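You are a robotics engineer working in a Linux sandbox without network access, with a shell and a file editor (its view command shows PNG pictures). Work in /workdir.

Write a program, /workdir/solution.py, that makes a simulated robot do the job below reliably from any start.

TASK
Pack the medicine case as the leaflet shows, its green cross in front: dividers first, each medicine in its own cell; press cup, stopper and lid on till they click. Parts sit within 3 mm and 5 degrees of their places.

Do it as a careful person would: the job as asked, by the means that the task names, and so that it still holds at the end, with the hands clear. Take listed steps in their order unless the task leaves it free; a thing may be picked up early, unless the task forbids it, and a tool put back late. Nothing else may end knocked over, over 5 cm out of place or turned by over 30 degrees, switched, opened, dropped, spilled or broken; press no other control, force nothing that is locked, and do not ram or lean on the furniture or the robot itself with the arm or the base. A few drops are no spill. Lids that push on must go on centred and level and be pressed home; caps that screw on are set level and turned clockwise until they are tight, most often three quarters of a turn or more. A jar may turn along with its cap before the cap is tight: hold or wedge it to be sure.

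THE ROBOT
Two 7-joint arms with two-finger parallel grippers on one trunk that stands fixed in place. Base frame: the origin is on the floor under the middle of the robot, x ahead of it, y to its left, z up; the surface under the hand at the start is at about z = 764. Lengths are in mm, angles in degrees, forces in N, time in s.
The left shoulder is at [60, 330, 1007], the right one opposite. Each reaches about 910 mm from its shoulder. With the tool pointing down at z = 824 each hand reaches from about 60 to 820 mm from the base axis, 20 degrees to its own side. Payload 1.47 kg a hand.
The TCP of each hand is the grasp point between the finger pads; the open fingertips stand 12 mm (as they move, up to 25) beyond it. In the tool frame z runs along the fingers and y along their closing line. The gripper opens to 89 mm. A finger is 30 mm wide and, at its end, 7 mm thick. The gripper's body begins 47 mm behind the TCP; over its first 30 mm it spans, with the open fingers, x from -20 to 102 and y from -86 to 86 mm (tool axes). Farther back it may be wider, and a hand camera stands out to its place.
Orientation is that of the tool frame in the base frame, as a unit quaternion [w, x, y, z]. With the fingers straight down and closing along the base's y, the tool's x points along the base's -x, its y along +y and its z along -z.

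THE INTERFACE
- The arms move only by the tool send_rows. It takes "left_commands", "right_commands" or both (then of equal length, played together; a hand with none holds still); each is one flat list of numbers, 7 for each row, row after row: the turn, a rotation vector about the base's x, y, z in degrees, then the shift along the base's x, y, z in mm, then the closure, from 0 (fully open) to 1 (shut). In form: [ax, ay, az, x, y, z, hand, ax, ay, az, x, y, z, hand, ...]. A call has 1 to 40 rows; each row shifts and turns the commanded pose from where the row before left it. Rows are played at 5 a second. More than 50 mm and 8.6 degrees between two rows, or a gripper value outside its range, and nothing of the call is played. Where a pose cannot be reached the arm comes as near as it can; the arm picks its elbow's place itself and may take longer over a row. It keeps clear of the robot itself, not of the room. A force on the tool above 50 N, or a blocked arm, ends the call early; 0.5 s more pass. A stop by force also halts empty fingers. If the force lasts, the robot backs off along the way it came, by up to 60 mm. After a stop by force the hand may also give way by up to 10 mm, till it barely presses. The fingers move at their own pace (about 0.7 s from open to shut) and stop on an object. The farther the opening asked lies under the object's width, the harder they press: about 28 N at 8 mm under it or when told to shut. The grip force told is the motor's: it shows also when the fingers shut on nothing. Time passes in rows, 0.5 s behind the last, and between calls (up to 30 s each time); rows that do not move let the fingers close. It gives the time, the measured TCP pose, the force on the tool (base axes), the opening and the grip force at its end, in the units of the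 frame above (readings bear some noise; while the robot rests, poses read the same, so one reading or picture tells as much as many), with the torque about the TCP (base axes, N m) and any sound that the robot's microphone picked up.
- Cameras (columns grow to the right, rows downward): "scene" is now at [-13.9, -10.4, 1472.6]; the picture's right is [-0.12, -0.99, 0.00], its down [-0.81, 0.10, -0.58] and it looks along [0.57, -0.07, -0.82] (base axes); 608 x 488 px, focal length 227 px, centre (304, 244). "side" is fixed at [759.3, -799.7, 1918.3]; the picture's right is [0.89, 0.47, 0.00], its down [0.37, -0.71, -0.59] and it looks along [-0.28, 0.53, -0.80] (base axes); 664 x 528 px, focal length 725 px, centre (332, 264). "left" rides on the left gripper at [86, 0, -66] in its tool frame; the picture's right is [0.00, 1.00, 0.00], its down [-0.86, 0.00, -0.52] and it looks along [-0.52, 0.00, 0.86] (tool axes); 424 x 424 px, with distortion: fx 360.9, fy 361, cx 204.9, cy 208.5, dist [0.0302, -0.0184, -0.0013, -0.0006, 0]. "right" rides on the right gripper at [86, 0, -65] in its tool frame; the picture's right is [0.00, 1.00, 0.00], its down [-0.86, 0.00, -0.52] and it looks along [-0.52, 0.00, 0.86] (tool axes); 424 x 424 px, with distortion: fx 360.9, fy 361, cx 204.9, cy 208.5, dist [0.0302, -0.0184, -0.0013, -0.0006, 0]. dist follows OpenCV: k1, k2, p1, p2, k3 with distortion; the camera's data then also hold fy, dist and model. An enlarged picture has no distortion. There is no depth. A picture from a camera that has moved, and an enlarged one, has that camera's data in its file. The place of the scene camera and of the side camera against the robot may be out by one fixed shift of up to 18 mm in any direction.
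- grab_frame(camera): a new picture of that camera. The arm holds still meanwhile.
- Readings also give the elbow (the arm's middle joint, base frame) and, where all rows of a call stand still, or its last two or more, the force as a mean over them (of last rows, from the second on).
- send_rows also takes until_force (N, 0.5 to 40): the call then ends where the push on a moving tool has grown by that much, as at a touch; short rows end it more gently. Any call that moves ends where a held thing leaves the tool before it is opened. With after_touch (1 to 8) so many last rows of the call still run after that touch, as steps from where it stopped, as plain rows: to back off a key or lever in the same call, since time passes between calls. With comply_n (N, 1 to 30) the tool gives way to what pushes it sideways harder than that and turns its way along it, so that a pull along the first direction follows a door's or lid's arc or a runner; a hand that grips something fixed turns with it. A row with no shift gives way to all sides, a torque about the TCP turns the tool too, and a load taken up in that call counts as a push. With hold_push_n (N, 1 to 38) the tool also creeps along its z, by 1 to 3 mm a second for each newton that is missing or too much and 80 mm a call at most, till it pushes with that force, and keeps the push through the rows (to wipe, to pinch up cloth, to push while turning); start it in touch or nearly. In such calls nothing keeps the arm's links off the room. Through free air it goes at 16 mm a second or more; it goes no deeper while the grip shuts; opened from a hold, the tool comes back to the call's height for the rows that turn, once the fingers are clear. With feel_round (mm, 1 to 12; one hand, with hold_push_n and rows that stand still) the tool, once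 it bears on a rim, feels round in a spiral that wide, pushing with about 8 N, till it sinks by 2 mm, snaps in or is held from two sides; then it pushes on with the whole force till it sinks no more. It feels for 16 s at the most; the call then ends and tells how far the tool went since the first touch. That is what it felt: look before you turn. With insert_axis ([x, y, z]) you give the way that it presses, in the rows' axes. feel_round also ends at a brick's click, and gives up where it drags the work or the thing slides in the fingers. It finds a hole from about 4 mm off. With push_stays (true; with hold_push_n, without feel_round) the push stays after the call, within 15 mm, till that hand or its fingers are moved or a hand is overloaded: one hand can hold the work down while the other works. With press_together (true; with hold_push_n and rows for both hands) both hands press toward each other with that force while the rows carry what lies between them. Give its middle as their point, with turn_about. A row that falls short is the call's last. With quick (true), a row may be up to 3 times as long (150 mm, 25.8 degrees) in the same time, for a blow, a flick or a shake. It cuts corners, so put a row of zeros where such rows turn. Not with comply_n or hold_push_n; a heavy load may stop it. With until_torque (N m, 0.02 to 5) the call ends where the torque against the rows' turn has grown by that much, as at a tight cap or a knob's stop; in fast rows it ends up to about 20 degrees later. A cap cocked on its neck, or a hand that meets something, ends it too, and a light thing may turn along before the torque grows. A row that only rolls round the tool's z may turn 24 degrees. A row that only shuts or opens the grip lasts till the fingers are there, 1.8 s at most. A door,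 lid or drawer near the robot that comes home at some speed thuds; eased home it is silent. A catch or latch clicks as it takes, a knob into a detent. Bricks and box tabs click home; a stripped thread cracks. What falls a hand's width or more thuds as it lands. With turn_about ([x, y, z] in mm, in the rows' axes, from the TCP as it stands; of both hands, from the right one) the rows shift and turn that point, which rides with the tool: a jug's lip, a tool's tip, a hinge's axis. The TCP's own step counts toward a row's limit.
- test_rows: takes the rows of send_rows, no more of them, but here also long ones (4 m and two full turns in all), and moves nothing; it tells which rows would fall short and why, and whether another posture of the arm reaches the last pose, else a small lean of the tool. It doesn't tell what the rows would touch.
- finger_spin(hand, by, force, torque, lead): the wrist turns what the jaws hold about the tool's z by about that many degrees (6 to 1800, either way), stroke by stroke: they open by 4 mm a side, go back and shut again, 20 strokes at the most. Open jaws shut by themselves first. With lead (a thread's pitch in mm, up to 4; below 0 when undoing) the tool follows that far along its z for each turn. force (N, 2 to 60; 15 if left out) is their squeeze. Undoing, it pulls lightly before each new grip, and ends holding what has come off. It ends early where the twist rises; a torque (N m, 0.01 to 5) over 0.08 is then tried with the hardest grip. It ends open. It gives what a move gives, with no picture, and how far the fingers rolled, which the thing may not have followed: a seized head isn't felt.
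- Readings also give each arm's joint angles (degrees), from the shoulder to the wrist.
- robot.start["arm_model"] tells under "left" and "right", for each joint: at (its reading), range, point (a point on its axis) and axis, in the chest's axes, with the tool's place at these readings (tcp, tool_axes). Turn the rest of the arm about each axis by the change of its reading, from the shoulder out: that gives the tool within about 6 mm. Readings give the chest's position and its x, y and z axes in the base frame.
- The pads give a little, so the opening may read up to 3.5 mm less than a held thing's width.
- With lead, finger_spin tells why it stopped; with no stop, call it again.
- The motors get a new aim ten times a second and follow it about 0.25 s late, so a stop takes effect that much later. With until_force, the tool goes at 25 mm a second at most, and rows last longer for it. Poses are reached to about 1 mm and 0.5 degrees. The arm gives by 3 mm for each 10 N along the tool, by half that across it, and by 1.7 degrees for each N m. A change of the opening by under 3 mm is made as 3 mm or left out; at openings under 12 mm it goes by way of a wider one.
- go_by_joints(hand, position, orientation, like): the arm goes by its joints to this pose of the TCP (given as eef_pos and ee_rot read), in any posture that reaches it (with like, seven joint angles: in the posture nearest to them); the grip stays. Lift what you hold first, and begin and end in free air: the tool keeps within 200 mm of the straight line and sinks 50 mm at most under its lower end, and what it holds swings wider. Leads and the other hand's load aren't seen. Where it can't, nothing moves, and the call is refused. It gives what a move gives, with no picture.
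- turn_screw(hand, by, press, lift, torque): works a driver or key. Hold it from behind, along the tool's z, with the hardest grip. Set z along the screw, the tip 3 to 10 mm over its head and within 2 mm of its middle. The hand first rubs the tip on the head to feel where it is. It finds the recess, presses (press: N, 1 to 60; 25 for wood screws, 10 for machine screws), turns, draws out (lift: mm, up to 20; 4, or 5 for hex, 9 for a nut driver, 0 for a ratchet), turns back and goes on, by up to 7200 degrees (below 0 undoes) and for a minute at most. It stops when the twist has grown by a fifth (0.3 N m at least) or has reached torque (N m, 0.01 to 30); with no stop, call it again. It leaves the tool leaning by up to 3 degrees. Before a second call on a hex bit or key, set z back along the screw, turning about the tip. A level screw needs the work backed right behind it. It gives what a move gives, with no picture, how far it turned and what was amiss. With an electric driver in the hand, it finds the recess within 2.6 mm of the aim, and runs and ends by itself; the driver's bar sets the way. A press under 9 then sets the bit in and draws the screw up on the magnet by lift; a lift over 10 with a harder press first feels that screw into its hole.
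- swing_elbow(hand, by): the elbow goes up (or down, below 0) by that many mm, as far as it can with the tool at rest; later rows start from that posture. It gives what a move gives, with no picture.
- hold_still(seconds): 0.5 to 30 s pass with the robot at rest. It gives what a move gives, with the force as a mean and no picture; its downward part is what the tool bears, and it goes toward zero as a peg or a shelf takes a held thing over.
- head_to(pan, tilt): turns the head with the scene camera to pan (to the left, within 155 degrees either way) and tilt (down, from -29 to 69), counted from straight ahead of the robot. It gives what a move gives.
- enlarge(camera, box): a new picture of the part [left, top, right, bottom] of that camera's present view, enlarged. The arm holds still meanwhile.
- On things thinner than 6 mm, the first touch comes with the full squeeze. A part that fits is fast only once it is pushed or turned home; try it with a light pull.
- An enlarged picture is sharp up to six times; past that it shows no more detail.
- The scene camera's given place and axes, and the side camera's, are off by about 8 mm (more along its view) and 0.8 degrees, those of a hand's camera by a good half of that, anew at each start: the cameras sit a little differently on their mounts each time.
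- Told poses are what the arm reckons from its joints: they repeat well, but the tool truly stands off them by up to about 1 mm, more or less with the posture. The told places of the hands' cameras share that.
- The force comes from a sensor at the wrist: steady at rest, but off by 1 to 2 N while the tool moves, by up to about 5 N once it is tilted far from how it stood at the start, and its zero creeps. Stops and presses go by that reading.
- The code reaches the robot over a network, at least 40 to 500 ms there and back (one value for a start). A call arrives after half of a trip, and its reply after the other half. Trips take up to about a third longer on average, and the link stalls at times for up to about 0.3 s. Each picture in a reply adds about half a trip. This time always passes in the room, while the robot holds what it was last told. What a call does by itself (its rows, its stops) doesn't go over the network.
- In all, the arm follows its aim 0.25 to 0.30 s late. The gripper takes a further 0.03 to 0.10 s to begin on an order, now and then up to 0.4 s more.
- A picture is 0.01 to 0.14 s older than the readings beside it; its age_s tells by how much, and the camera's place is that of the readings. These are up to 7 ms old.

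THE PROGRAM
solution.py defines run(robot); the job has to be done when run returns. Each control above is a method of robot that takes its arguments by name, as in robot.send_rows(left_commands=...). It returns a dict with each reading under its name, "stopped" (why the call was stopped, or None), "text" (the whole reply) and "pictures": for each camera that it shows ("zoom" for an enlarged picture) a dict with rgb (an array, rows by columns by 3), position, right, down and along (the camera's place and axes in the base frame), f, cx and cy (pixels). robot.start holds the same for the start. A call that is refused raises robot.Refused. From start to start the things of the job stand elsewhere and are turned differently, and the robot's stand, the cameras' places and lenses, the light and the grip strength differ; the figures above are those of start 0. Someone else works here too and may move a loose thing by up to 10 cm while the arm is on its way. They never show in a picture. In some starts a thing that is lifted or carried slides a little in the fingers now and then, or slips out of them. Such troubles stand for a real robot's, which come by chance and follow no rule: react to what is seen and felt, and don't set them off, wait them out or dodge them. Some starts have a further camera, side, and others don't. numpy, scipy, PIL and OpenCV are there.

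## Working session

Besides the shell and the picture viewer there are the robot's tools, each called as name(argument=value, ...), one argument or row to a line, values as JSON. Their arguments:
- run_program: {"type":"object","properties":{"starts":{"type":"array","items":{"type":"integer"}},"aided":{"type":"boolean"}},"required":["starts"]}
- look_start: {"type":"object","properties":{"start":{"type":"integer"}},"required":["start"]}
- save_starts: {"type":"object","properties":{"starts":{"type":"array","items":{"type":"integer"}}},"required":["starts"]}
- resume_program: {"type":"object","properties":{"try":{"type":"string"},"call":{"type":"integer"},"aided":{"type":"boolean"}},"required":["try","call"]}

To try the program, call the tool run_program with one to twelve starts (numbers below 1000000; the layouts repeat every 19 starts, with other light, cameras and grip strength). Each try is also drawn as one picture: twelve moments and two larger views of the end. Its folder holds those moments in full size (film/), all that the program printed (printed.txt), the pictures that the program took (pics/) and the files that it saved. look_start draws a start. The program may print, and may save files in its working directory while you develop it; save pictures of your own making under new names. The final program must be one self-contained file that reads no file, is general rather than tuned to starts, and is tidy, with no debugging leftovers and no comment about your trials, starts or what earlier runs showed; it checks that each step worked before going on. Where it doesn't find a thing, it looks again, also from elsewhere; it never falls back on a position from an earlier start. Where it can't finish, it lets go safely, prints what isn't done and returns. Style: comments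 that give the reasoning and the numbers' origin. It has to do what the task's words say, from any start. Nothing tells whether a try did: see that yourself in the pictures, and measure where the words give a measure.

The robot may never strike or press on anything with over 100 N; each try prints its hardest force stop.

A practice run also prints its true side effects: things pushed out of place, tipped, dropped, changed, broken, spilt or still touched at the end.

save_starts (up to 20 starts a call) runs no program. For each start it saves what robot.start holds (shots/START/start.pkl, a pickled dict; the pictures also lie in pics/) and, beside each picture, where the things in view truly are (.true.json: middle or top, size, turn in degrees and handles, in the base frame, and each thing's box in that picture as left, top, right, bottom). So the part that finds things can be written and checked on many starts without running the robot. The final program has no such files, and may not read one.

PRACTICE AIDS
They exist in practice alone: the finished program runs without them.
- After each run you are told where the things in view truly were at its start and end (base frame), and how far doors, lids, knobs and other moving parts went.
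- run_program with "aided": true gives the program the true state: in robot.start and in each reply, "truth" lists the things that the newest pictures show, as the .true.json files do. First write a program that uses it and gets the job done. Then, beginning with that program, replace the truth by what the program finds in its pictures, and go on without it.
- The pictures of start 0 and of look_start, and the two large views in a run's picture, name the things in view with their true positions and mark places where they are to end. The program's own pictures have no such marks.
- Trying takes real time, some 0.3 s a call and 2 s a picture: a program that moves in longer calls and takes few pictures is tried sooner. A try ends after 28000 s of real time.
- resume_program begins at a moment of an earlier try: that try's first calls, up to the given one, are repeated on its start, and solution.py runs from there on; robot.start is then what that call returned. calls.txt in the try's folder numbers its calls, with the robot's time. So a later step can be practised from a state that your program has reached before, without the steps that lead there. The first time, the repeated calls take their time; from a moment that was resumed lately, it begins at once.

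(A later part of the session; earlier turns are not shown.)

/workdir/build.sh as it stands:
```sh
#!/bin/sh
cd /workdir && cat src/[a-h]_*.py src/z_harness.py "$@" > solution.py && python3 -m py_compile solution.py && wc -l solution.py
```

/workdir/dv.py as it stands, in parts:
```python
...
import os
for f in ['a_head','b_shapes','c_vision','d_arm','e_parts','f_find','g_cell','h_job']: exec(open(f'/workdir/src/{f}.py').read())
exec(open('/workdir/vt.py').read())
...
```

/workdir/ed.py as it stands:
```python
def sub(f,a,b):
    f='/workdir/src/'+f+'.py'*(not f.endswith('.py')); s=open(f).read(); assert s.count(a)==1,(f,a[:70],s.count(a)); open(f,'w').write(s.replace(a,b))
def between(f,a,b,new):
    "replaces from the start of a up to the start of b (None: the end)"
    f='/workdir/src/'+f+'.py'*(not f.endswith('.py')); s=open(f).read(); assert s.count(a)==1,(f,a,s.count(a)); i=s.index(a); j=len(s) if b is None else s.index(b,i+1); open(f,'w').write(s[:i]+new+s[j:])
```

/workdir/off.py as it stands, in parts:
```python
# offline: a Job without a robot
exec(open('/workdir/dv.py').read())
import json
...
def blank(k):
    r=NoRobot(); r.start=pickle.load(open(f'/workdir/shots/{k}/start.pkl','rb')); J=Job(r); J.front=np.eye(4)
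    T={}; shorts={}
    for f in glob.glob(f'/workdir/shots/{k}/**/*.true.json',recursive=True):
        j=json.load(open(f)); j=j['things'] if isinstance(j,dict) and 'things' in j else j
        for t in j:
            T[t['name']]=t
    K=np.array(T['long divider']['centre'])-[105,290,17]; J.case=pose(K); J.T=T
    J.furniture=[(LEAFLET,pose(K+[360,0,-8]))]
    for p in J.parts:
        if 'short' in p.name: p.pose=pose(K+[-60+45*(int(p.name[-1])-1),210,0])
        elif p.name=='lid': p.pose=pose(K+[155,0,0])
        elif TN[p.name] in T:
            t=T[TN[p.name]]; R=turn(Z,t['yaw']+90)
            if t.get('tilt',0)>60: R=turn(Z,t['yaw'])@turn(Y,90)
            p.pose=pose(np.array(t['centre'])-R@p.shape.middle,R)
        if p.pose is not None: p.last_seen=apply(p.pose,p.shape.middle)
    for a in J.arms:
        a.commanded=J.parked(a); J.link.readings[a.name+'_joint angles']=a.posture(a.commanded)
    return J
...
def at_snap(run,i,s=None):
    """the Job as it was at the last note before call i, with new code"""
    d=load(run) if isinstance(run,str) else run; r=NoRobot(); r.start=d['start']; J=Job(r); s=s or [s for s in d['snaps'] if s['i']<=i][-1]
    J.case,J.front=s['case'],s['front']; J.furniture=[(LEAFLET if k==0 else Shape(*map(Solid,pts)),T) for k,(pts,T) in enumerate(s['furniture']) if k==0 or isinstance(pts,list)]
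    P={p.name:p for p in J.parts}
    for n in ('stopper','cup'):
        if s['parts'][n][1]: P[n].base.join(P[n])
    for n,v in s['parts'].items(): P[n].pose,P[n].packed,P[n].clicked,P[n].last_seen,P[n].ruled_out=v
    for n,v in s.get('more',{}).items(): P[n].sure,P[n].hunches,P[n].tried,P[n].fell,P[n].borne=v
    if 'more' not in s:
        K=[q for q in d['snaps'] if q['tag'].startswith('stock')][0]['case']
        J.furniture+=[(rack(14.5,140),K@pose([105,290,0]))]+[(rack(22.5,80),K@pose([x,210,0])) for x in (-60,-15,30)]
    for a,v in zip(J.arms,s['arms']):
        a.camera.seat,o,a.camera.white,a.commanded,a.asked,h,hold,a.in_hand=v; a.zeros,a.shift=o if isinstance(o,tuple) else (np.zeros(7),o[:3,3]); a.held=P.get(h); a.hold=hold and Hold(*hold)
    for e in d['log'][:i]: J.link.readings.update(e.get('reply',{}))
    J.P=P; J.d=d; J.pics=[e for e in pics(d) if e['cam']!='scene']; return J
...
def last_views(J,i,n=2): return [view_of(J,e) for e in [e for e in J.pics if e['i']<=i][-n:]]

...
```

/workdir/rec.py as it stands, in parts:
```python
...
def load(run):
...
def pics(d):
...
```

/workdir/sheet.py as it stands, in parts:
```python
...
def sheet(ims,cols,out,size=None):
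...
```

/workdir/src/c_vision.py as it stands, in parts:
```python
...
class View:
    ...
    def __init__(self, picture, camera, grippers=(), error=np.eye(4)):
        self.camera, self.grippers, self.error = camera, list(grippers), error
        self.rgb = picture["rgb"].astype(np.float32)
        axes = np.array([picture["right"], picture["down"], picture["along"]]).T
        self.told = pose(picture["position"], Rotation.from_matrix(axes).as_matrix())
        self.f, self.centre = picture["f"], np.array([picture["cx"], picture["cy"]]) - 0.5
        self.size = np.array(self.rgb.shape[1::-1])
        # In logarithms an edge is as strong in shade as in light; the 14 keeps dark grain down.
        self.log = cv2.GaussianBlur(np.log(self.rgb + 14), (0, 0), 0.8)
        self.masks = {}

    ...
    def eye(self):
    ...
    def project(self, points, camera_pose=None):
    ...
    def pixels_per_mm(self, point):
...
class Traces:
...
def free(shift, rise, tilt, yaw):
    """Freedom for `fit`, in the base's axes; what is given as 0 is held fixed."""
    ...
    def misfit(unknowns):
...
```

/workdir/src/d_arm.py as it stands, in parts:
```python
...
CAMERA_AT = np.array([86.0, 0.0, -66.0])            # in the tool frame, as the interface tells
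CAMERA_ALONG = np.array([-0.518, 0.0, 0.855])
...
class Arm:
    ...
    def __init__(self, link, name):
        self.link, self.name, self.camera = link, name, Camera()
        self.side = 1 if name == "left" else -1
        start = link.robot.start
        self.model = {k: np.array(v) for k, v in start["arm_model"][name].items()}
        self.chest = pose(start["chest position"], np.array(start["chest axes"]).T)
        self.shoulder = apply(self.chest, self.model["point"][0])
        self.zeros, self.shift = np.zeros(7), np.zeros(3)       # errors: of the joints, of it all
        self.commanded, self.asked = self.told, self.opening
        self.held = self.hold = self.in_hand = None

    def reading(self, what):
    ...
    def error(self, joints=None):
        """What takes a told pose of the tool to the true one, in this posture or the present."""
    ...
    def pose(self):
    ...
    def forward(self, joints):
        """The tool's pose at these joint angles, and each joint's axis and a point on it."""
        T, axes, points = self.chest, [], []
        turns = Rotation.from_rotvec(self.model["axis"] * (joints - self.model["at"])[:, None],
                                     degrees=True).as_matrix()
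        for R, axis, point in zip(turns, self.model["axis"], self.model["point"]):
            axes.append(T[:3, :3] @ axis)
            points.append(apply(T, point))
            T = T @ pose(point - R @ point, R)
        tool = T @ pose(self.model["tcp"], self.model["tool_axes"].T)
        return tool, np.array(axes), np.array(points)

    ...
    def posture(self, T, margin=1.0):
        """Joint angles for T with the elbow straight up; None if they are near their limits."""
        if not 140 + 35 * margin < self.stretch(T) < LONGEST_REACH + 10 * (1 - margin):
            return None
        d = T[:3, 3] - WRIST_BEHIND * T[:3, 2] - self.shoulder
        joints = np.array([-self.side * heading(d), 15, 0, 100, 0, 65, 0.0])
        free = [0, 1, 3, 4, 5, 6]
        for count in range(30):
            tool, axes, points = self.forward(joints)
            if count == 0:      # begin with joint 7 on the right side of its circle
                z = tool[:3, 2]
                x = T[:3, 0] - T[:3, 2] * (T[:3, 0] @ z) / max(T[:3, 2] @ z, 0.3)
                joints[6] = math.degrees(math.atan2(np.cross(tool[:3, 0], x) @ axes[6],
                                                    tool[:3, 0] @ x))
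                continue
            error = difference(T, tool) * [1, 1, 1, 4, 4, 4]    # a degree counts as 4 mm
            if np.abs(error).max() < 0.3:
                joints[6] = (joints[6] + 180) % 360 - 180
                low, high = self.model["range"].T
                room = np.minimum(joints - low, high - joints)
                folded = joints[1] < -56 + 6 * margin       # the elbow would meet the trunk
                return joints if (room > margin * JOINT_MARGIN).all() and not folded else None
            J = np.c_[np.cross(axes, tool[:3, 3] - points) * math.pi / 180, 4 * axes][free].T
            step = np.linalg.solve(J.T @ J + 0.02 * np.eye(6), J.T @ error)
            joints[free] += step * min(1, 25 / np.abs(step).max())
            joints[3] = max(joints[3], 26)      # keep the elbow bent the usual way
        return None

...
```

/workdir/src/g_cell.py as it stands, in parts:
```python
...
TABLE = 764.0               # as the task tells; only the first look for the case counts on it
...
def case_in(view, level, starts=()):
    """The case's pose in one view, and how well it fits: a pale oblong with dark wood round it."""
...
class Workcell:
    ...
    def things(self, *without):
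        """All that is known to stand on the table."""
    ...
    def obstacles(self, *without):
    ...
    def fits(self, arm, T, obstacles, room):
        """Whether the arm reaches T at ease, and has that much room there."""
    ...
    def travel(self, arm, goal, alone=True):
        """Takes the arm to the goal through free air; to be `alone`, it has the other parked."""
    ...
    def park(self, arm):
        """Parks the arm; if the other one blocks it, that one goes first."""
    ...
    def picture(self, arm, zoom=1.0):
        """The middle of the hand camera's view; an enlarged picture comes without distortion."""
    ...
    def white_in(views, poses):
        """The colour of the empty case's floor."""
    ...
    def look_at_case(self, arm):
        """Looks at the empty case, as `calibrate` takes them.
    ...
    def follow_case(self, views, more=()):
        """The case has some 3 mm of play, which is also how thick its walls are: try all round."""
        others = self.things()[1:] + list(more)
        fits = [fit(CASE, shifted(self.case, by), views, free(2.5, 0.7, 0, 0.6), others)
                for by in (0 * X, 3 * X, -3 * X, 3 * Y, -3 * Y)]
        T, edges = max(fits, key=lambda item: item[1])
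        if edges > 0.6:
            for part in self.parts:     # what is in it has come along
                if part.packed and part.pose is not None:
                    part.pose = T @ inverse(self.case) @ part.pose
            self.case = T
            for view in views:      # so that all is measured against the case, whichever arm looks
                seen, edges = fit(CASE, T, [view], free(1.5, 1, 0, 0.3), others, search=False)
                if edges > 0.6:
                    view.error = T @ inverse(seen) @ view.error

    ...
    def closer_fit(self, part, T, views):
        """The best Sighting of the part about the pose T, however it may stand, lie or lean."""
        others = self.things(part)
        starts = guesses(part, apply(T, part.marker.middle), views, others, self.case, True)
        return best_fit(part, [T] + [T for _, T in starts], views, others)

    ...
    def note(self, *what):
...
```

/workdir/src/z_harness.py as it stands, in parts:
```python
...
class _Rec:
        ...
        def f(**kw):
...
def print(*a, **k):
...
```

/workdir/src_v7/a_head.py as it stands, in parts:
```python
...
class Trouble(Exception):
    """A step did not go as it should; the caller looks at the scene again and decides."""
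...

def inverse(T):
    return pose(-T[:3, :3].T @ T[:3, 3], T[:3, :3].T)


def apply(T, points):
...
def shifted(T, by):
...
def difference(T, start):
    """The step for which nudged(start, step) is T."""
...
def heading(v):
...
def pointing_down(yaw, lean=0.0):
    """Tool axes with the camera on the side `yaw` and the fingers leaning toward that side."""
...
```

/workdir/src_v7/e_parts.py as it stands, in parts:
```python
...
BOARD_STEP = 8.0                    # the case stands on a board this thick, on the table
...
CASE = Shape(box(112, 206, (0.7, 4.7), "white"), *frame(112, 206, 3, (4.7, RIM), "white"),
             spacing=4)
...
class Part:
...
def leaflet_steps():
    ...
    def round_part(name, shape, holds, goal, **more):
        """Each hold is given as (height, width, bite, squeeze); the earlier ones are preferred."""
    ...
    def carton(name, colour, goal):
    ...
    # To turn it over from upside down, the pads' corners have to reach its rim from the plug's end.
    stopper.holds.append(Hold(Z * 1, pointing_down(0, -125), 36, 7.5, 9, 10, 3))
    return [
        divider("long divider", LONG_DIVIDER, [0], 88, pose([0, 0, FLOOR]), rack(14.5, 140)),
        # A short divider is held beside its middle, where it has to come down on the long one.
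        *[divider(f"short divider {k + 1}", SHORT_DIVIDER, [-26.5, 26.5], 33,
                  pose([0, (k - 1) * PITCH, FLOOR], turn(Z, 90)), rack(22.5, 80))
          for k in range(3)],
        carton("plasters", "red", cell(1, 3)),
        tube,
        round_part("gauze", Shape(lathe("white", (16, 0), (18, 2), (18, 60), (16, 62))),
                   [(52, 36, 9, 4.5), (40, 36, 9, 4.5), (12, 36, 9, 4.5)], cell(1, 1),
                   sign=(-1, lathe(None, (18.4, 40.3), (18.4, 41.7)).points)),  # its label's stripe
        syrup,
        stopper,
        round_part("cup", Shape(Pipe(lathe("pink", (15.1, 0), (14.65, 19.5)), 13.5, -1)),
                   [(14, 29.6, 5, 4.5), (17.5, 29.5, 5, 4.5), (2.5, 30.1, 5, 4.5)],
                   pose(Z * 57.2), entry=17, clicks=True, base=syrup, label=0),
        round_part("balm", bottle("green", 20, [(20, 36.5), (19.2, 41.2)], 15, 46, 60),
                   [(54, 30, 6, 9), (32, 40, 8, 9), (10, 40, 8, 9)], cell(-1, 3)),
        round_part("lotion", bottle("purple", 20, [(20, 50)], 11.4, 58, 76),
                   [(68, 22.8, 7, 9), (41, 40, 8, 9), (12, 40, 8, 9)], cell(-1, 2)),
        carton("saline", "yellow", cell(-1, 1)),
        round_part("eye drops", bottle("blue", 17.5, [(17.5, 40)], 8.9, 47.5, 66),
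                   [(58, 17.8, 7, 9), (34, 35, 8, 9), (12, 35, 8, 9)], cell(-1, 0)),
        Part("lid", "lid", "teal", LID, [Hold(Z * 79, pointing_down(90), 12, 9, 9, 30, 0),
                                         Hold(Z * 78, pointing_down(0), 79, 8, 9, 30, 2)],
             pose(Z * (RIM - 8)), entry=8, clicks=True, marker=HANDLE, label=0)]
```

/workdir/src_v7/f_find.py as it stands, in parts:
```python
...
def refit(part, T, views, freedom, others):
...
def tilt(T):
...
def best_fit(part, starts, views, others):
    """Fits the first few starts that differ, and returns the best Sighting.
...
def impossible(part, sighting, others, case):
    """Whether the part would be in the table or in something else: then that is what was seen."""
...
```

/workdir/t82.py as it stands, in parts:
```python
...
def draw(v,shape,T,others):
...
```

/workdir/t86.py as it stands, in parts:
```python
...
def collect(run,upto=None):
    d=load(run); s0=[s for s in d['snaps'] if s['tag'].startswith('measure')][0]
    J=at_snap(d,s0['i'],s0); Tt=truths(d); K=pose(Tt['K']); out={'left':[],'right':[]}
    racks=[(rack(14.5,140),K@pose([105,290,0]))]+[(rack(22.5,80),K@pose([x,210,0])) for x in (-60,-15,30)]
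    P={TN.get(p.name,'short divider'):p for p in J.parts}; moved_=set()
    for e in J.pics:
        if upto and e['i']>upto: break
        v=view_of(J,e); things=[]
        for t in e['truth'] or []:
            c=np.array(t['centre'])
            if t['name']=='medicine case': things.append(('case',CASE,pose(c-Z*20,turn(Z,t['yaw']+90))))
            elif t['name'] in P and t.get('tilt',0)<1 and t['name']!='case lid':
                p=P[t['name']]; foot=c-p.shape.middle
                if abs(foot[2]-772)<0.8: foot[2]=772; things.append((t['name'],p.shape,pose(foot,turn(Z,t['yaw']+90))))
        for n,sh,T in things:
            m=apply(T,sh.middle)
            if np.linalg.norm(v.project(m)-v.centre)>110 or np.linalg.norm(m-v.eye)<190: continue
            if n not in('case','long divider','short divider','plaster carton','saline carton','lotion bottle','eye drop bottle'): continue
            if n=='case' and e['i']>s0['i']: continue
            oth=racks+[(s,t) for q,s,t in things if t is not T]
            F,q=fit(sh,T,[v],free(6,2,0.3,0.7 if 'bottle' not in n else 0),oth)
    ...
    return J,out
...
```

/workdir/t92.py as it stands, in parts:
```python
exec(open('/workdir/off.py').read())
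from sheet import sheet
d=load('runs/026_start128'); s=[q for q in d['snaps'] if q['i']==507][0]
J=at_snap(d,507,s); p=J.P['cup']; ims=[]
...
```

View /workdir/v/a.png

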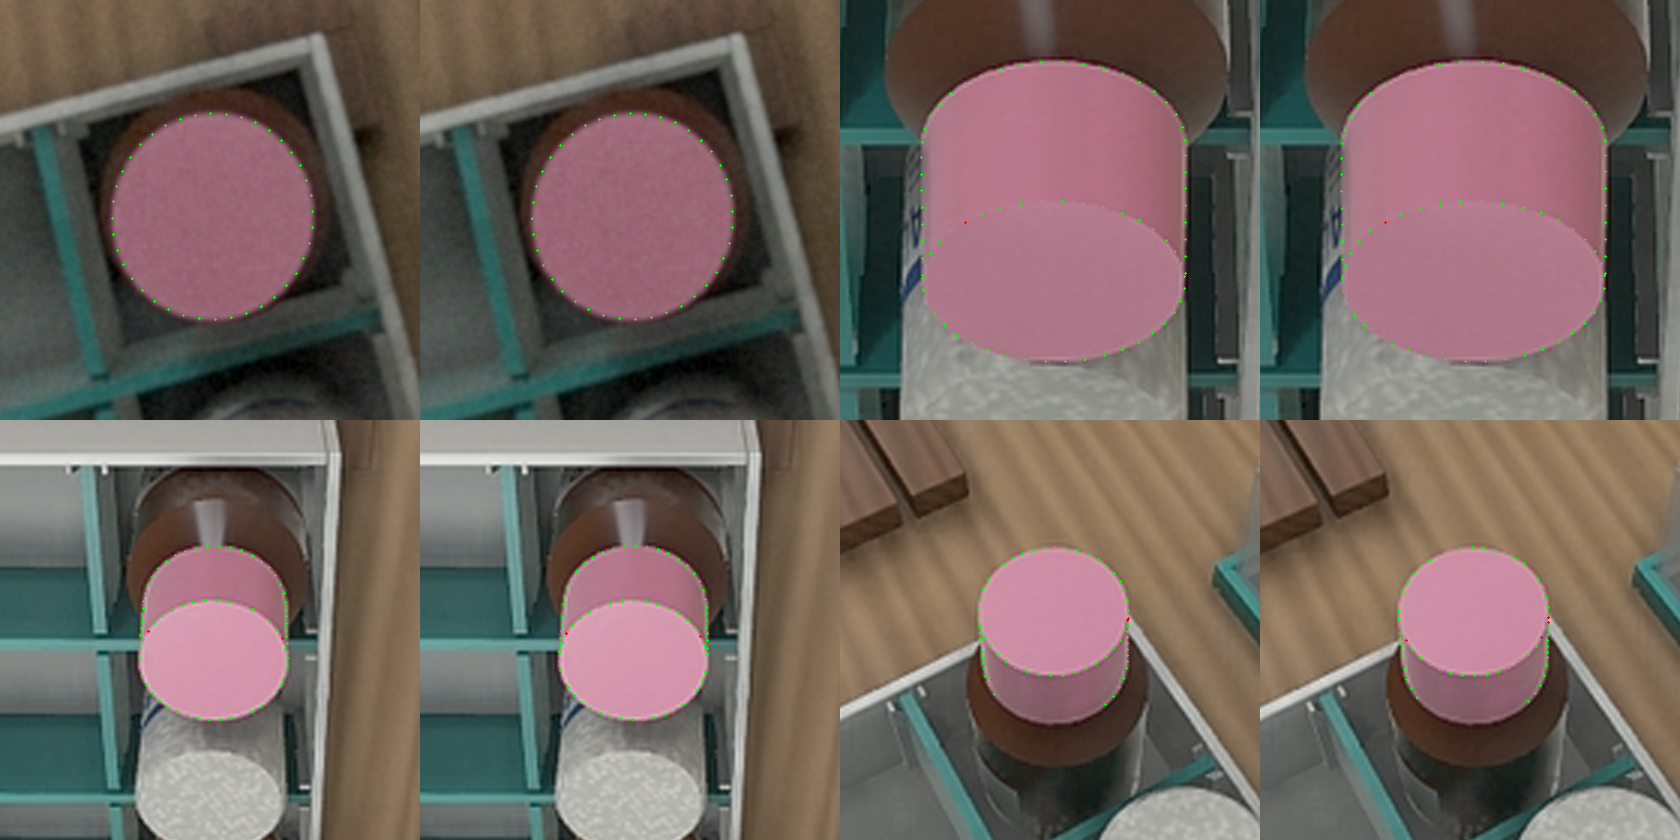

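```bash
cd /workdir && cat > t93.py <<'EOF'
exec(open('/workdir/off.py').read())
d=load('runs/026_start128')
for i in (500,507,577):
    s=[q for q in d['snaps'] if q['i']<i][-1]; s1=[q for q in d['snaps'] if q['i']==i][0]
    J=at_snap(d,i,s); p=J.P['cup']; J.arms[0].held=J.arms[1].held=None; p.pose=s1['parts']['cup'][0]
    V=last_views(J,i); before=[v.pose for v in V]; K=J.case
    print(i,s['tag'],'prior',p.pose[:3,3],tilt(p.pose),'truth',[t['centre'] for t in J.pics[[e['i'] for e in J.pics].index(i)]['truth'] if t['name'] in('medicine case','long divider')])
    J.follow_case(V); print(' case',K[:3,3],J.case[:3,3],s1['case'][:3,3])
    for v,b in zip(V,before): print('  moved',v.project(apply(p.pose,p.shape.middle))-v.project(apply(p.pose,p.shape.middle),b),difference(v.error@inverse(b@inverse(v.camera.seat)@inverse(v.told))@J.case,J.case),v.pixels_per_mm(p.pose[:3,3]))
    oth=J.things(p)
    b=best_fit(p,[p.pose],V,oth); print(' best_fit',b.pose[:3,3],tilt(b.pose),b[1:])
    b=J.closer_fit(p,p.pose,V); print(' closer',b.pose[:3,3],tilt(b.pose),b[1:])
    b=refit(p,pose([609,36.5,835.3]),V,free(3,3,0,0),oth); print(' straight',b.pose[:3,3],tilt(b.pose),b[1:], impossible(p,b,oth,J.case))
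EOF
OMP_NUM_THREADS=1 python3 t93.py
```

```text
500 press  prior [608.21  35.29 833.7 ] 2.799184758683124 truth [[580.0, -41.0, 793.0], [580.0, -41.0, 792.0]]
 case [579.94 -41.51 772.74] [579.95 -41.41 772.73] [579.95 -41.41 772.73]
  moved [-0.13  0.08] [ 0.17 -0.13  0.3   0.   -0.    0.09] 2.0203552289654687
  moved [0.38 0.01] [-0.09 -0.04 -0.02  0.    0.    0.03] 2.8989241161400754
 best_fit [610.45  35.54 835.99] 5.971748298953227 (0.43867331207592203, 0.6573691368103027, 1.0904744863510132)
 closer [608.98  36.77 835.86] 0.0 (0.7433355881909353, 0.7831857800483704, 1.0091493129730225)
 straight [608.97  36.76 835.86] 0.0 (0.7725935231921492, 0.7883059978485107, 1.0104269981384277) False
507 off cup prior [610.45  35.54 835.99] 5.971748298953227 truth [[580.0, -41.0, 793.0], [580.0, -41.0, 792.0]]
 case [579.95 -41.41 772.73] [580.04 -41.92 772.17] [580.04 -41.92 772.17]
  moved [0.31 0.03] [-0.14 -0.29 -0.41  0.    0.    0.04] 1.5768169985585951
  moved [-0.01  0.21] [ 0.12  0.15 -0.07  0.    0.    0.02] 1.5945573473306258
 best_fit [607.59  35.21 834.79] 0.0 (0.4502078943901981, 0.6067754626274109, 1.1370664834976196)
 closer [608.86  29.45 845.  ] 73.20016928973602 (0.4268075699116042, 0.7598764896392822, 1.4156849384307861)
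 straight [609.23  36.34 835.1 ] 0.0 (0.8516544045703623, 0.766896665096283, 1.1030372381210327) False
577 press  prior [611.61  30.6  832.64] 2.789355388617086 truth [[580.0, -41.0, 793.0]]
 case [580.48 -44.74 772.45] [580.76 -44.35 772.21] [580.76 -44.35 772.21]
  moved [-0.14  0.12] [-0.05 -0.16 -0.06  0.   -0.   -0.01] 2.753272818615302
  moved [-0.16 -0.46] [-0.14 -0.61  0.53 -0.   -0.    0.16] 2.927384667739361
 best_fit [611.02  31.58 833.8 ] 5.955490740598754 (0.5908469668857032, 0.6357609033584595, 0.909436821937561)
 closer [613.49  32.89 835.05] 0.0 (0.6397197312979572, 0.6896689534187317, 0.9015063047409058)
 straight [613.49  32.91 835.05] 0.0 (0.6379776338462354, 0.691412091255188, 0.8974924087524414) False
```

```bash
cd /workdir && cat > t94.py <<'EOF'
exec(open('/workdir/off.py').read())
d=load('runs/026_start128'); _fit=fit
def fit(shape,T,views,freedom,others=(),search=True):
    F,q=_fit(shape,T,views,freedom,others,search)
    if shape is not CASE: print('    fit',apply(T,shape.middle),'%.1f'%tilt(T),'->',apply(F,shape.middle),'%.1f'%tilt(F),'%.2f'%q,freedom.shape)
    return F,q
for i in (500,507):
    s=[q for q in d['snaps'] if q['i']<i][-1]; s1=[q for q in d['snaps'] if q['i']==i][0]
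    J=at_snap(d,i,s); p=J.P['cup']; J.arms[0].held=J.arms[1].held=None; p.pose=s1['parts']['cup'][0]
    V=last_views(J,i); J.follow_case(V); oth=J.things(p); print(i)
    b=best_fit(p,[p.pose],V,oth); print(' best_fit',b.pose[:3,3],tilt(b.pose),b[1:])
    b=J.closer_fit(p,p.pose,V); print(' closer',b.pose[:3,3],tilt(b.pose),b[1:])
    for dx,dy,dz in [(2,0,0),(-2,0,0),(0,2,0),(0,-2,0),(0,0,2),(0,0,-2),(-2,-1,-1)]:
        fit(p.shape,pose([609.2+dx,36.4+dy,835.2+dz]),V,free(3,3,0,0),oth)
EOF
OMP_NUM_THREADS=1 python3 t94.py
```

```text
500
    fit [608.55  35.65 843.87] 2.8 -> [610.22  36.45 845.9 ] 8.1 0.43 (6, 5)
    fit [610.22  36.45 845.9 ] 8.1 -> [610.45  36.6  846.11] 6.0 0.44 (6, 5)
    fit [610.22  36.45 845.9 ] 0.0 -> [607.93  35.61 845.78] 0.0 0.39 (6, 3)
 best_fit [610.45  35.54 835.99] 5.971748298953227 (0.43867331207592203, 0.6573691368103027, 1.0904744863510132)
    fit [608.55  35.65 843.87] 2.8 -> [610.22  36.45 845.9 ] 8.1 0.43 (6, 5)
    fit [608.16  40.26 845.83] 90.0 -> [608.98  38.7  846.35] 101.6 0.46 (6, 6)
    fit [608.16  35.26 844.05] 15.0 -> [609.05  35.62 844.86] 7.1 0.61 (6, 6)
    fit [613.16  35.26 845.83] 90.0 -> [612.85  36.11 846.76] 93.3 0.32 (6, 6)
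    fit [613.16  35.26 845.83] 90.0 -> [612.7   36.35 847.03] 86.3 0.34 (6, 6)
    fit [608.16  40.26 845.83] 90.0 -> [609.01  38.97 847.15] 81.3 0.38 (6, 6)
    fit [610.22  36.45 845.9 ] 0.0 -> [607.93  35.61 845.78] 0.0 0.39 (6, 3)
    fit [609.05  35.62 844.86] 0.0 -> [608.98  36.77 845.61] 0.0 0.74 (6, 3)
 closer [608.98  36.77 835.86] 0.0 (0.7433355881909353, 0.7831857800483704, 1.0091493129730225)
    fit [611.2   36.4  844.95] 0.0 -> [608.98  36.76 845.62] 0.0 0.77 (6, 3)
    fit [607.2   36.4  844.95] 0.0 -> [608.97  36.76 845.61] 0.0 0.78 (6, 3)
    fit [609.2   38.4  844.95] 0.0 -> [608.97  36.76 845.62] 0.0 0.77 (6, 3)
    fit [609.2   34.4  844.95] 0.0 -> [608.98  36.76 845.61] 0.0 0.77 (6, 3)
    fit [609.2   36.4  846.95] 0.0 -> [608.97  36.76 845.62] 0.0 0.77 (6, 3)
    fit [609.2   36.4  842.95] 0.0 -> [608.97  36.76 845.61] 0.0 0.77 (6, 3)
    fit [607.2   35.4  843.95] 0.0 -> [608.97  36.75 845.61] 0.0 0.77 (6, 3)
507
    fit [610.45  36.6  846.11] 6.0 -> [607.36  35.04 844.66] 7.2 0.44 (6, 5)
    fit [607.36  35.04 844.66] 0.0 -> [607.59  35.21 844.96] 0.0 0.45 (6, 3)
 best_fit [607.59  35.21 834.79] 0.0 (0.4502078943901981, 0.6067754626274109, 1.1370664834976196)
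    fit [610.45  36.6  846.11] 6.0 -> [607.36  35.04 844.66] 7.2 0.44 (6, 5)
    fit [610.06  36.21 845.27] 90.0 -> [609.5   38.52 847.59] 103.9 0.38 (6, 6)
    fit [610.06  36.21 845.27] 90.0 -> [609.83  36.98 843.92] 85.8 0.34 (6, 6)
    fit [610.06  36.21 845.27] 90.0 -> [609.97  37.17 845.08] 85.6 0.35 (6, 6)
    fit [610.06  38.71 845.27] 90.0 -> [609.29  38.51 847.36] 72.7 0.42 (6, 6)
    fit [610.06  36.21 845.27] 90.0 -> [611.39  35.76 845.37] 81.5 0.28 (6, 6)
    fit [609.29  38.51 847.36] 72.7 -> [609.31  38.78 847.82] 73.2 0.43 (6, 6)
    fit [607.36  35.04 844.66] 0.0 -> [607.59  35.21 844.96] 0.0 0.45 (6, 3)
 closer [608.86  29.45 845.  ] 73.20016928973602 (0.4268075699116042, 0.7598764896392822, 1.4156849384307861)
    fit [611.2   36.4  844.95] 0.0 -> [609.23  36.34 844.85] 0.0 0.85 (6, 3)
    fit [607.2   36.4  844.95] 0.0 -> [609.23  36.34 844.85] 0.0 0.85 (6, 3)
    fit [609.2   38.4  844.95] 0.0 -> [609.23  36.34 844.85] 0.0 0.85 (6, 3)
    fit [609.2   34.4  844.95] 0.0 -> [609.22  36.36 844.85] 0.0 0.85 (6, 3)
    fit [609.2   36.4  846.95] 0.0 -> [609.23  36.34 844.85] 0.0 0.85 (6, 3)
    fit [609.2   36.4  842.95] 0.0 -> [609.22  36.36 844.85] 0.0 0.85 (6, 3)
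    fit [607.2   35.4  843.95] 0.0 -> [609.22  36.36 844.85] 0.0 0.85 (6, 3)
```

```bash
cd /workdir && cat > /tmp/e2.py <<'EOF'
exec(open('/workdir/ed.py').read())
sub('a_head','''def inverse(T):''','''def told_pose(p, axes):
    """The pose with these x, y and z axes. They are told to few decimals, so are squared up."""
    return pose(p, Rotation.from_matrix(np.transpose(axes)).as_matrix())


def inverse(T):''')
between('c_vision','        axes = np.array([picture["right"]','        self.f, self.centre','''        self.told = told_pose(picture["position"], [picture[k] for k in ("right", "down", "along")])
''')
sub('d_arm','''        self.chest = pose(start["chest position"], np.array(start["chest axes"]).T)
''','''        self.chest = told_pose(start["chest position"], start["chest axes"])
        self.first_tool = told_pose(self.model["tcp"], self.model["tool_axes"])
''')
sub('d_arm','''        tool = T @ pose(self.model["tcp"], self.model["tool_axes"].T)
        return tool, np.array(axes), np.array(points)''','''        return T @ self.first_tool, np.array(axes), np.array(points)''')
EOF
python3 /tmp/e2.py && cat > t95.py <<'EOF'
exec(open('/workdir/off.py').read())
from sheet import sheet
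import sys
d=load('runs/026_start150'); s=[q for q in d['snaps'] if q['tag'].startswith('measure')][0]; J=at_snap(d,s['i'],s); ims=[]
print(np.abs(J.arms[0].error()[:3,:3]@J.arms[0].error()[:3,:3].T-np.eye(3)).max())
for q in [q for q in d['snaps'] if q['tag'].startswith('calib')]:
    v=last_views(J,q['i'],1)[0]; T,e=fit(CASE,J.case,[v],free(2,2,.3,.3)); print(q['i'],difference(T,J.case),round(e,2))
    if q['i']>30: ims.append(cv2.resize(draw(v,CASE,T),(450,450),interpolation=cv2.INTER_AREA))
sheet(ims,4,'v/a.png')
EOF
OMP_NUM_THREADS=1 python3 t95.py; cat runs/0[12]*/log.txt | grep " calib " | awk '{print int($NF/3)*3}' | sort -n | uniq -c
```

```text
1.3322676295501878e-15
11 [ 0.14 -0.04 -0.31 -0.08 -0.25 -0.05] 0.68
13 [-0.15 -0.14 -0.14 -0.11  0.2   0.04] 0.8
16 [-0.06 -0.08  0.08 -0.05 -0.09 -0.05] 0.76
19 [ 0.03 -0.01 -0.11 -0.07 -0.04 -0.01] 0.71
21 [ 0.01  0.16  0.1  -0.04  0.09  0.05] 0.78
24 [ 0.15 -0.21 -0.22 -0.12 -0.13 -0.01] 0.73
27 [ 0.12 -0.07  0.06  0.02 -0.27  0.01] 0.73
29 [-0.02  0.11 -0.04  0.04  0.04  0.01] 0.78
34 [-0.39  0.65  0.45  0.62  0.    0.01] 0.63
36 [-0.84 -0.3  -0.07  0.28  0.67  0.06] 0.65
39 [-0.12 -0.76 -0.25 -0.05  0.24  0.04] 0.64
42 [ 0.62 -0.19 -0.21  0.4  -0.08  0.07] 0.66
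45 [ 0.01 -0.03  0.14  0.03  0.21  0.01] 0.73
48 [ 0.35  0.51  0.42  0.04 -0.39 -0.  ] 0.71
51 [-0.02 -0.13 -0.19 -0.16 -0.27 -0.03] 0.72
53 [-0.03  0.11  0.02 -0.06  0.11 -0.  ] 0.76
      1 48
      1 51
      2 54
      7 57
      8 60
     20 63
     24 66
     75 69
    187 72
    372 75
    431 78
    201 81
     44 84
      5 87
```

View /workdir/v/a.png

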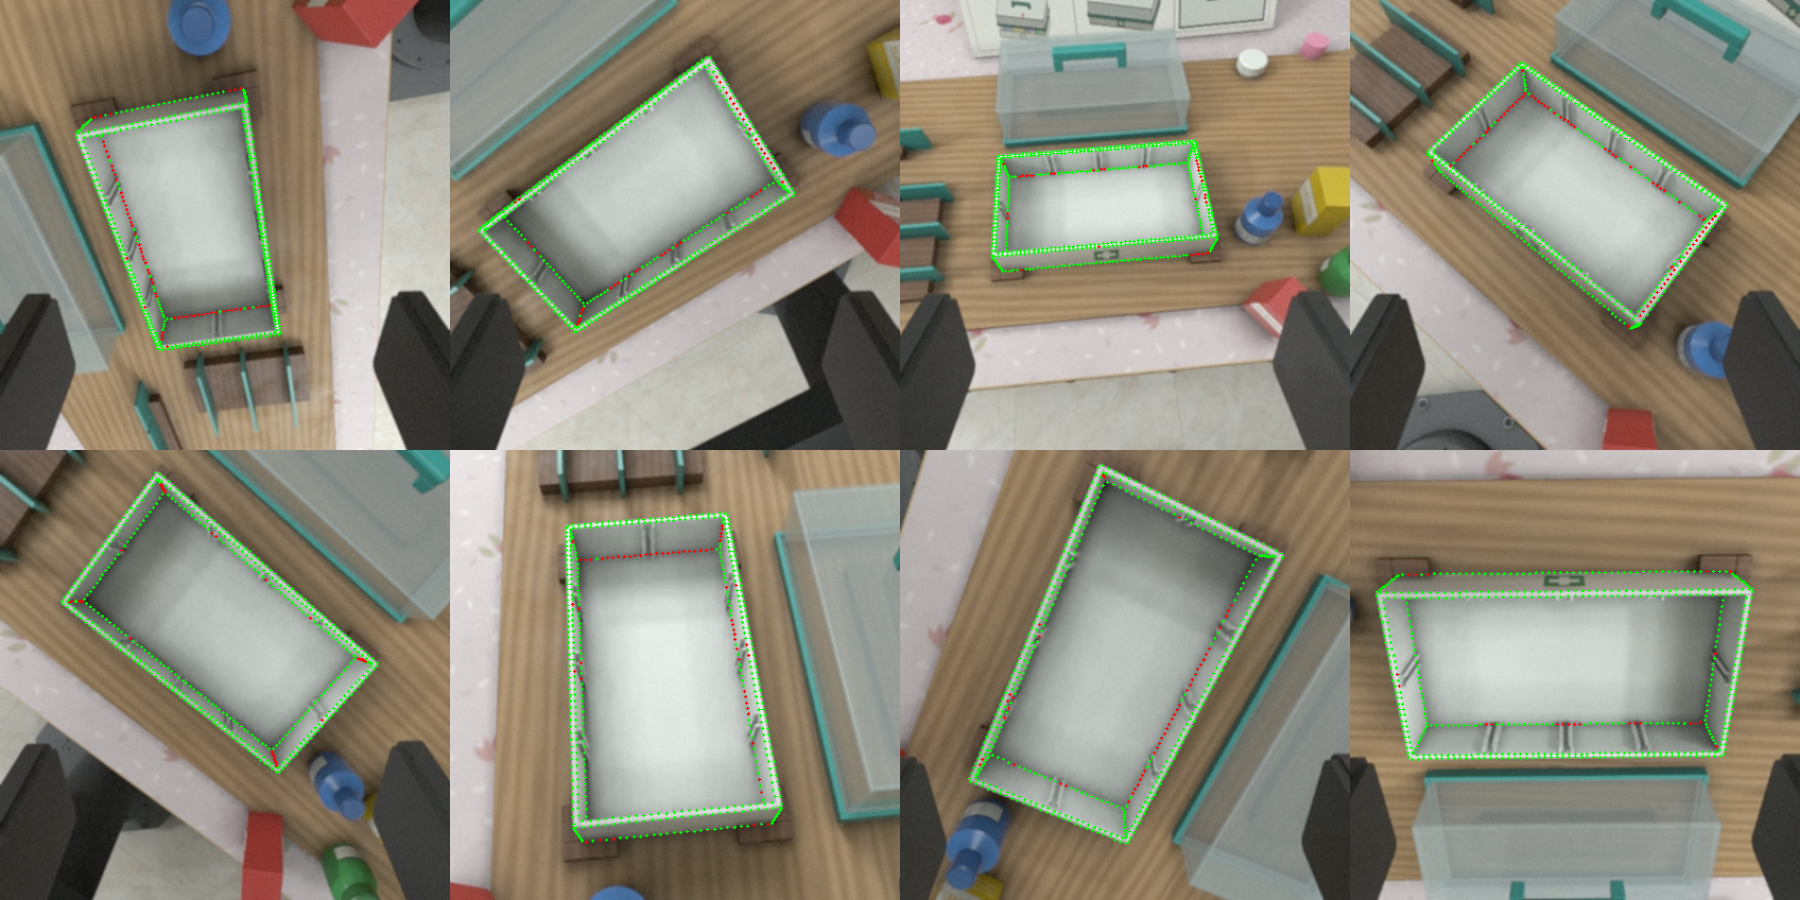

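```bash
cd /workdir && cat > /tmp/e3.py <<'EOF'
exec(open('/workdir/ed.py').read())
between('g_cell','    def look_at_case(','    def follow_case','''    def look_at_case(self, arm):
        """Returns looks at the empty case, in the form that `calibrate` takes.

        They are from all round, some with the wrist bent far aside, so that each joint's error
        shows in them.
        """
        middle, starts = apply(self.case, Z * 15), [self.case]
        ahead, looks, scores = heading(middle - arm.shoulder), [], []
        for yaw, lean, distance in ((140, 0, 300), (75, 10, 300), (45, 58, 380), (0, 50, 300),
                                    (0, 20, 300), (-45, 58, 380), (-75, 15, 300), (-140, 5, 300)):
            for more in (0, 10, -10, 20, -20):
                R = pointing_down(ahead + arm.side * yaw, lean + more)
                T = pose(middle - R @ (CAMERA_ALONG * distance + CAMERA_AT), R)
                if self.fits(arm, T, self.obstacles(), 50):
                    self.travel(arm, T)
                    view = self.picture(arm, distance / 250 if looks else 1)
                    T, edges = case_in(view, TABLE + BOARD_STEP, starts)
                    self.note("calib", None, T[:3, 3], round(edges * 100))
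                    if edges > 0.55:
                        looks.append((arm, arm.reading("joint angles"), view, T))
                        scores.append(edges)
                        middle, starts = apply(T, Z * 15), starts + [T]
                    break
        if len(looks) < 3:
            raise Trouble(f"the {arm.name} camera could not be calibrated")
        # A blurred camera scores low in all its views; one low score among them is a misfit.
        looks = [look for look, edges in zip(looks, scores) if edges > np.median(scores) - 0.08]
        *_, views, poses = zip(*looks)
        arm.camera.white = self.white_in(views, poses)
        self.park(arm)
        return looks

''')
EOF
python3 /tmp/e3.py && cat > t96.py <<'EOF'
exec(open('/workdir/off.py').read())
import sys
for run in sys.argv[1:]:
    d=load(run); print(run); seen=set()
    for s in d['snaps']:
        if s['tag'].startswith('inspect') and s['i'] not in seen:
            seen.add(s['i']); J=at_snap(d,s['i'],s); V=last_views(J,s['i']); oth=J.things()[1:]
            F=[fit(CASE,shifted(J.case,by),V,free(2.5,.7,0,.6),oth) for by in (0*X,3*X,-3*X,3*Y,-3*Y)]; T,e=max(F,key=lambda f:f[1])
            wrong=max([q for U,q in F if np.linalg.norm((U-T)[:3,3])>1.2],default=0)
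            tr=[t['centre'] for q in J.pics if q['i']==s['i'] for t in q['truth'] if t['name']=='medicine case']
            print(' ',s['tag'],'%.2f wrong %.2f'%(e,wrong),['%.2f'%fit(CASE,T,[v],free(1.5,1,0,.3),oth,search=False)[1] for v in V],T[:2,3]-np.array(tr[0][:2]) if tr else '',flush=True)
EOF
(OMP_NUM_THREADS=1 python3 t96.py runs/026_start150 runs/026_start149 > /tmp/a.txt &  OMP_NUM_THREADS=1 python3 t96.py runs/026_start154 runs/026_start147 > /tmp/b.txt; wait); cat /tmp/a.txt /tmp/b.txt
```

```text
runs/026_start150
  inspect long divider 0.65 wrong 0.00 ['0.71', '0.62'] [-0.26 -0.54]
  inspect short divider 1 0.65 wrong 0.00 ['0.73', '0.69'] [-0.41 -0.17]
  inspect short divider 2 0.65 wrong 0.63 ['0.68', '0.75'] [ 0.18 -0.53]
  inspect short divider 3 0.72 wrong 0.00 ['0.75', '0.77'] [ 0.23 -0.48]
  inspect plasters 0.53 wrong 0.00 ['0.67', '0.77'] [-0.86 -0.96]
  inspect tablet tube 0.62 wrong 0.00 ['0.63', '0.86'] [-0.43 -1.  ]
  inspect gauze 0.57 wrong 0.00 ['0.69', '0.84'] [ 0.04 -0.9 ]
  inspect syrup 0.66 wrong 0.00 ['0.67', '0.84'] [ 1.01 -0.91]
  inspect stopper 0.62 wrong 0.00 ['0.61', '0.86'] [-0.48 -1.18]
  inspect cup 0.76 wrong 0.00 ['0.76', '0.88'] [ 0.12 -0.95]
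  inspect balm 0.69 wrong 0.00 ['0.72', '0.83'] [-0.58 -1.11]
  inspect lotion 0.75 wrong 0.00 ['0.78', '0.83'] [-0.34 -0.22]
  inspect saline 0.75 wrong 0.00 ['0.78', '0.80'] [ 0.21 -0.71]
  inspect eye drops 0.72 wrong 0.00 ['0.86', '0.75'] [ 0.37 -0.48]
  inspect plasters 0.83 wrong 0.00 ['0.81', '0.85'] 
  inspect lid 0.67 wrong 0.00 ['0.00', '0.67'] [0.7  0.81]
runs/026_start149
  inspect long divider 0.70 wrong 0.00 ['0.73', '0.71'] [-0.21  0.51]
  inspect short divider 1 0.74 wrong 0.00 ['0.74', '0.77'] [-0.53  0.79]
  inspect short divider 2 0.77 wrong 0.00 ['0.74', '0.82'] [-0.61  0.91]
  inspect short divider 3 0.82 wrong 0.00 ['0.80', '0.87'] [-0.64  0.78]
  inspect plasters 0.74 wrong 0.00 ['0.85', '0.82'] [-0.72  0.62]
  inspect tablet tube 0.68 wrong 0.00 ['0.80', '0.82'] [-0.79  0.58]
  inspect gauze 0.76 wrong 0.00 ['0.78', '0.83'] [-0.51  0.42]
  inspect syrup 0.76 wrong 0.00 ['0.77', '0.72'] [-0.21  0.35]
  inspect tablet tube 0.73 wrong 0.00 ['0.76', '0.89'] [-0.52  0.31]
  inspect syrup 0.84 wrong 0.00 ['0.86', '0.78'] [-0.43  0.72]
  inspect balm 0.75 wrong 0.00 ['0.81', '0.78'] [-0.55  0.52]
  inspect lotion 0.74 wrong 0.00 ['0.83', '0.69'] [-0.63  1.01]
  inspect saline 0.76 wrong 0.00 ['0.87', '0.73'] [-0.41  1.  ]
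  inspect eye drops 0.71 wrong 0.00 ['0.84', '0.61'] [-0.28  0.8 ]
  inspect plasters 0.80 wrong 0.00 ['0.81', '0.83'] 
  inspect lid 0.68 wrong 0.00 ['0.00', '0.68'] [0.1  1.82]
runs/026_start154
  inspect long divider 0.63 wrong 0.00 ['0.67', '0.66'] [ 0.77 -0.25]
  inspect short divider 1 0.73 wrong 0.00 ['0.75', '0.75'] [0.88 0.12]
  inspect short divider 2 0.72 wrong 0.00 ['0.71', '0.79'] [ 0.95 -0.37]
  inspect short divider 3 0.75 wrong 0.00 ['0.81', '0.79'] [ 1.42 -0.1 ]
  inspect plasters 0.69 wrong 0.00 ['0.79', '0.71'] [1.3  0.33]
  inspect tablet tube 0.76 wrong 0.00 ['0.78', '0.85'] [1.12 0.07]
  inspect gauze 0.76 wrong 0.00 ['0.76', '0.84'] [1.12 0.05]
  inspect syrup 0.70 wrong 0.00 ['0.77', '0.67'] [0.83 0.48]
  inspect tablet tube 0.71 wrong 0.00 ['0.72', '0.81'] [1.62 0.11]
  inspect cup 0.82 wrong 0.00 ['0.82', '0.92'] [0.3  0.27]
  inspect balm 0.70 wrong 0.00 ['0.81', '0.71'] [ 0.77 -0.07]
  inspect lotion 0.75 wrong 0.00 ['0.84', '0.72'] [0.58 0.16]
  inspect saline 0.80 wrong 0.00 ['0.83', '0.86'] [ 1.04 -0.57]
  inspect eye drops 0.64 wrong 0.00 ['0.85', '0.79'] [0.63 0.56]
  inspect plasters 0.74 wrong 0.00 ['0.74', '0.78'] [0.95 0.25]
  inspect lid 0.71 wrong 0.49 ['0.00', '0.70'] [1.65 0.16]
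runs/026_start147
  inspect long divider 0.73 wrong 0.00 ['0.75', '0.72'] [-0.55 -0.13]
  inspect short divider 1 0.77 wrong 0.00 ['0.76', '0.79'] [-0.42  0.14]
  inspect short divider 2 0.81 wrong 0.00 ['0.69', '0.86'] [-0.42  0.07]
  inspect short divider 3 0.80 wrong 0.00 ['0.78', '0.89'] [-0.66  0.38]
  inspect plasters 0.72 wrong 0.00 ['0.84', '0.66'] [-0.47  0.1 ]
  inspect tablet tube 0.82 wrong 0.00 ['0.83', '0.86'] [-0.56  0.36]
  inspect gauze 0.79 wrong 0.00 ['0.79', '0.86'] [-0.73  0.66]
  inspect syrup 0.74 wrong 0.00 ['0.80', '0.75'] [-0.88  0.81]
  inspect stopper 0.78 wrong 0.00 ['0.80', '0.81'] [-0.33  0.26]
  inspect syrup 0.76 wrong 0.00 ['0.84', '0.74'] [-0.48  0.64]
  inspect balm 0.76 wrong 0.00 ['0.82', '0.77'] [-0.47 -0.01]
  inspect lotion 0.79 wrong 0.00 ['0.82', '0.79'] [-0.58  0.37]
```

```bash
cd /workdir && cat > /tmp/e4.py <<'EOF'
exec(open('/workdir/ed.py').read())
sub('g_cell','''        if edges > 0.6:
            for part in self.parts:''','''        if edges > 0.5:
            for part in self.parts:''')
sub('g_cell','''                if edges > 0.6:
                    view.error''','''                if edges > 0.55:
                    view.error''')
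sub('e_parts','carton("plasters",','carton("plaster carton",')
sub('e_parts','round_part("eye drops",','round_part("eye drop bottle",')
s=open('/workdir/dv.py').read().replace("TN={","TN={'plaster carton':'plaster carton','eye drop bottle':'eye drop bottle',"); open('/workdir/dv.py','w').write(s)
s=open('/workdir/off.py').read().replace("    P={p.name:p for p in J.parts}\n","    P={p.name:p for p in J.parts}; P['plasters']=P['plaster carton']; P['eye drops']=P['eye drop bottle']\n"); open('/workdir/off.py','w').write(s)
EOF
python3 /tmp/e4.py && awk 'length>100{print FILENAME": "FNR}' src/[a-h]_*.py; ./build.sh; cat replay.py | head -30
```

```text
src/h_job.py: 235
src/h_job.py: 446
src/h_job.py: 618
2463 solution.py
# feeds a program the replies of a recorded run, and prints a digest of each call that it makes
import sys, pickle, hashlib, json, cv2, numpy as np, time
d=pickle.load(open(sys.argv[2]+'/rec.pkl','rb')); out=open(sys.argv[3],'w')
class End(BaseException): pass
class R:
    class Refused(Exception): pass
    start=d['start']; i=0
    def __getattr__(s,name):
        def f(**kw):
            out.write('%d %s %s\n'%(s.i,name,hashlib.md5(json.dumps(kw,sort_keys=True,default=float).encode()).hexdigest()[:8])); out.flush()
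            # skip over hops that the record has more or less of
            while s.i<len(d['log']) and d['log'][s.i]['call']!=name:
                if name=='enlarge': s.i+=1
                else: break
            if s.i>=len(d['log']): raise End
            e=d['log'][s.i]
            if e['call']=='enlarge' and name!='enlarge':
                return dict({k:v for k,v in e['reply'].items() if k not in('pictures','heard')},stopped=None)
            s.i+=1
            if 'refused' in e: raise s.Refused(e['refused'])
            r=dict(e['reply']); r['pictures']={c:dict(p,rgb=cv2.imdecode(p['rgb'],cv2.IMREAD_COLOR)) for c,p in r.get('pictures',{}).items()}
            return r
        return f
g={}; exec(open(sys.argv[1]).read(),g); r=R(); t0=time.time()
try: g['run'](r)
except End: pass
print('replayed',r.i,'of',len(d['log']),'in %.0f s'%(time.time()-t0))
```

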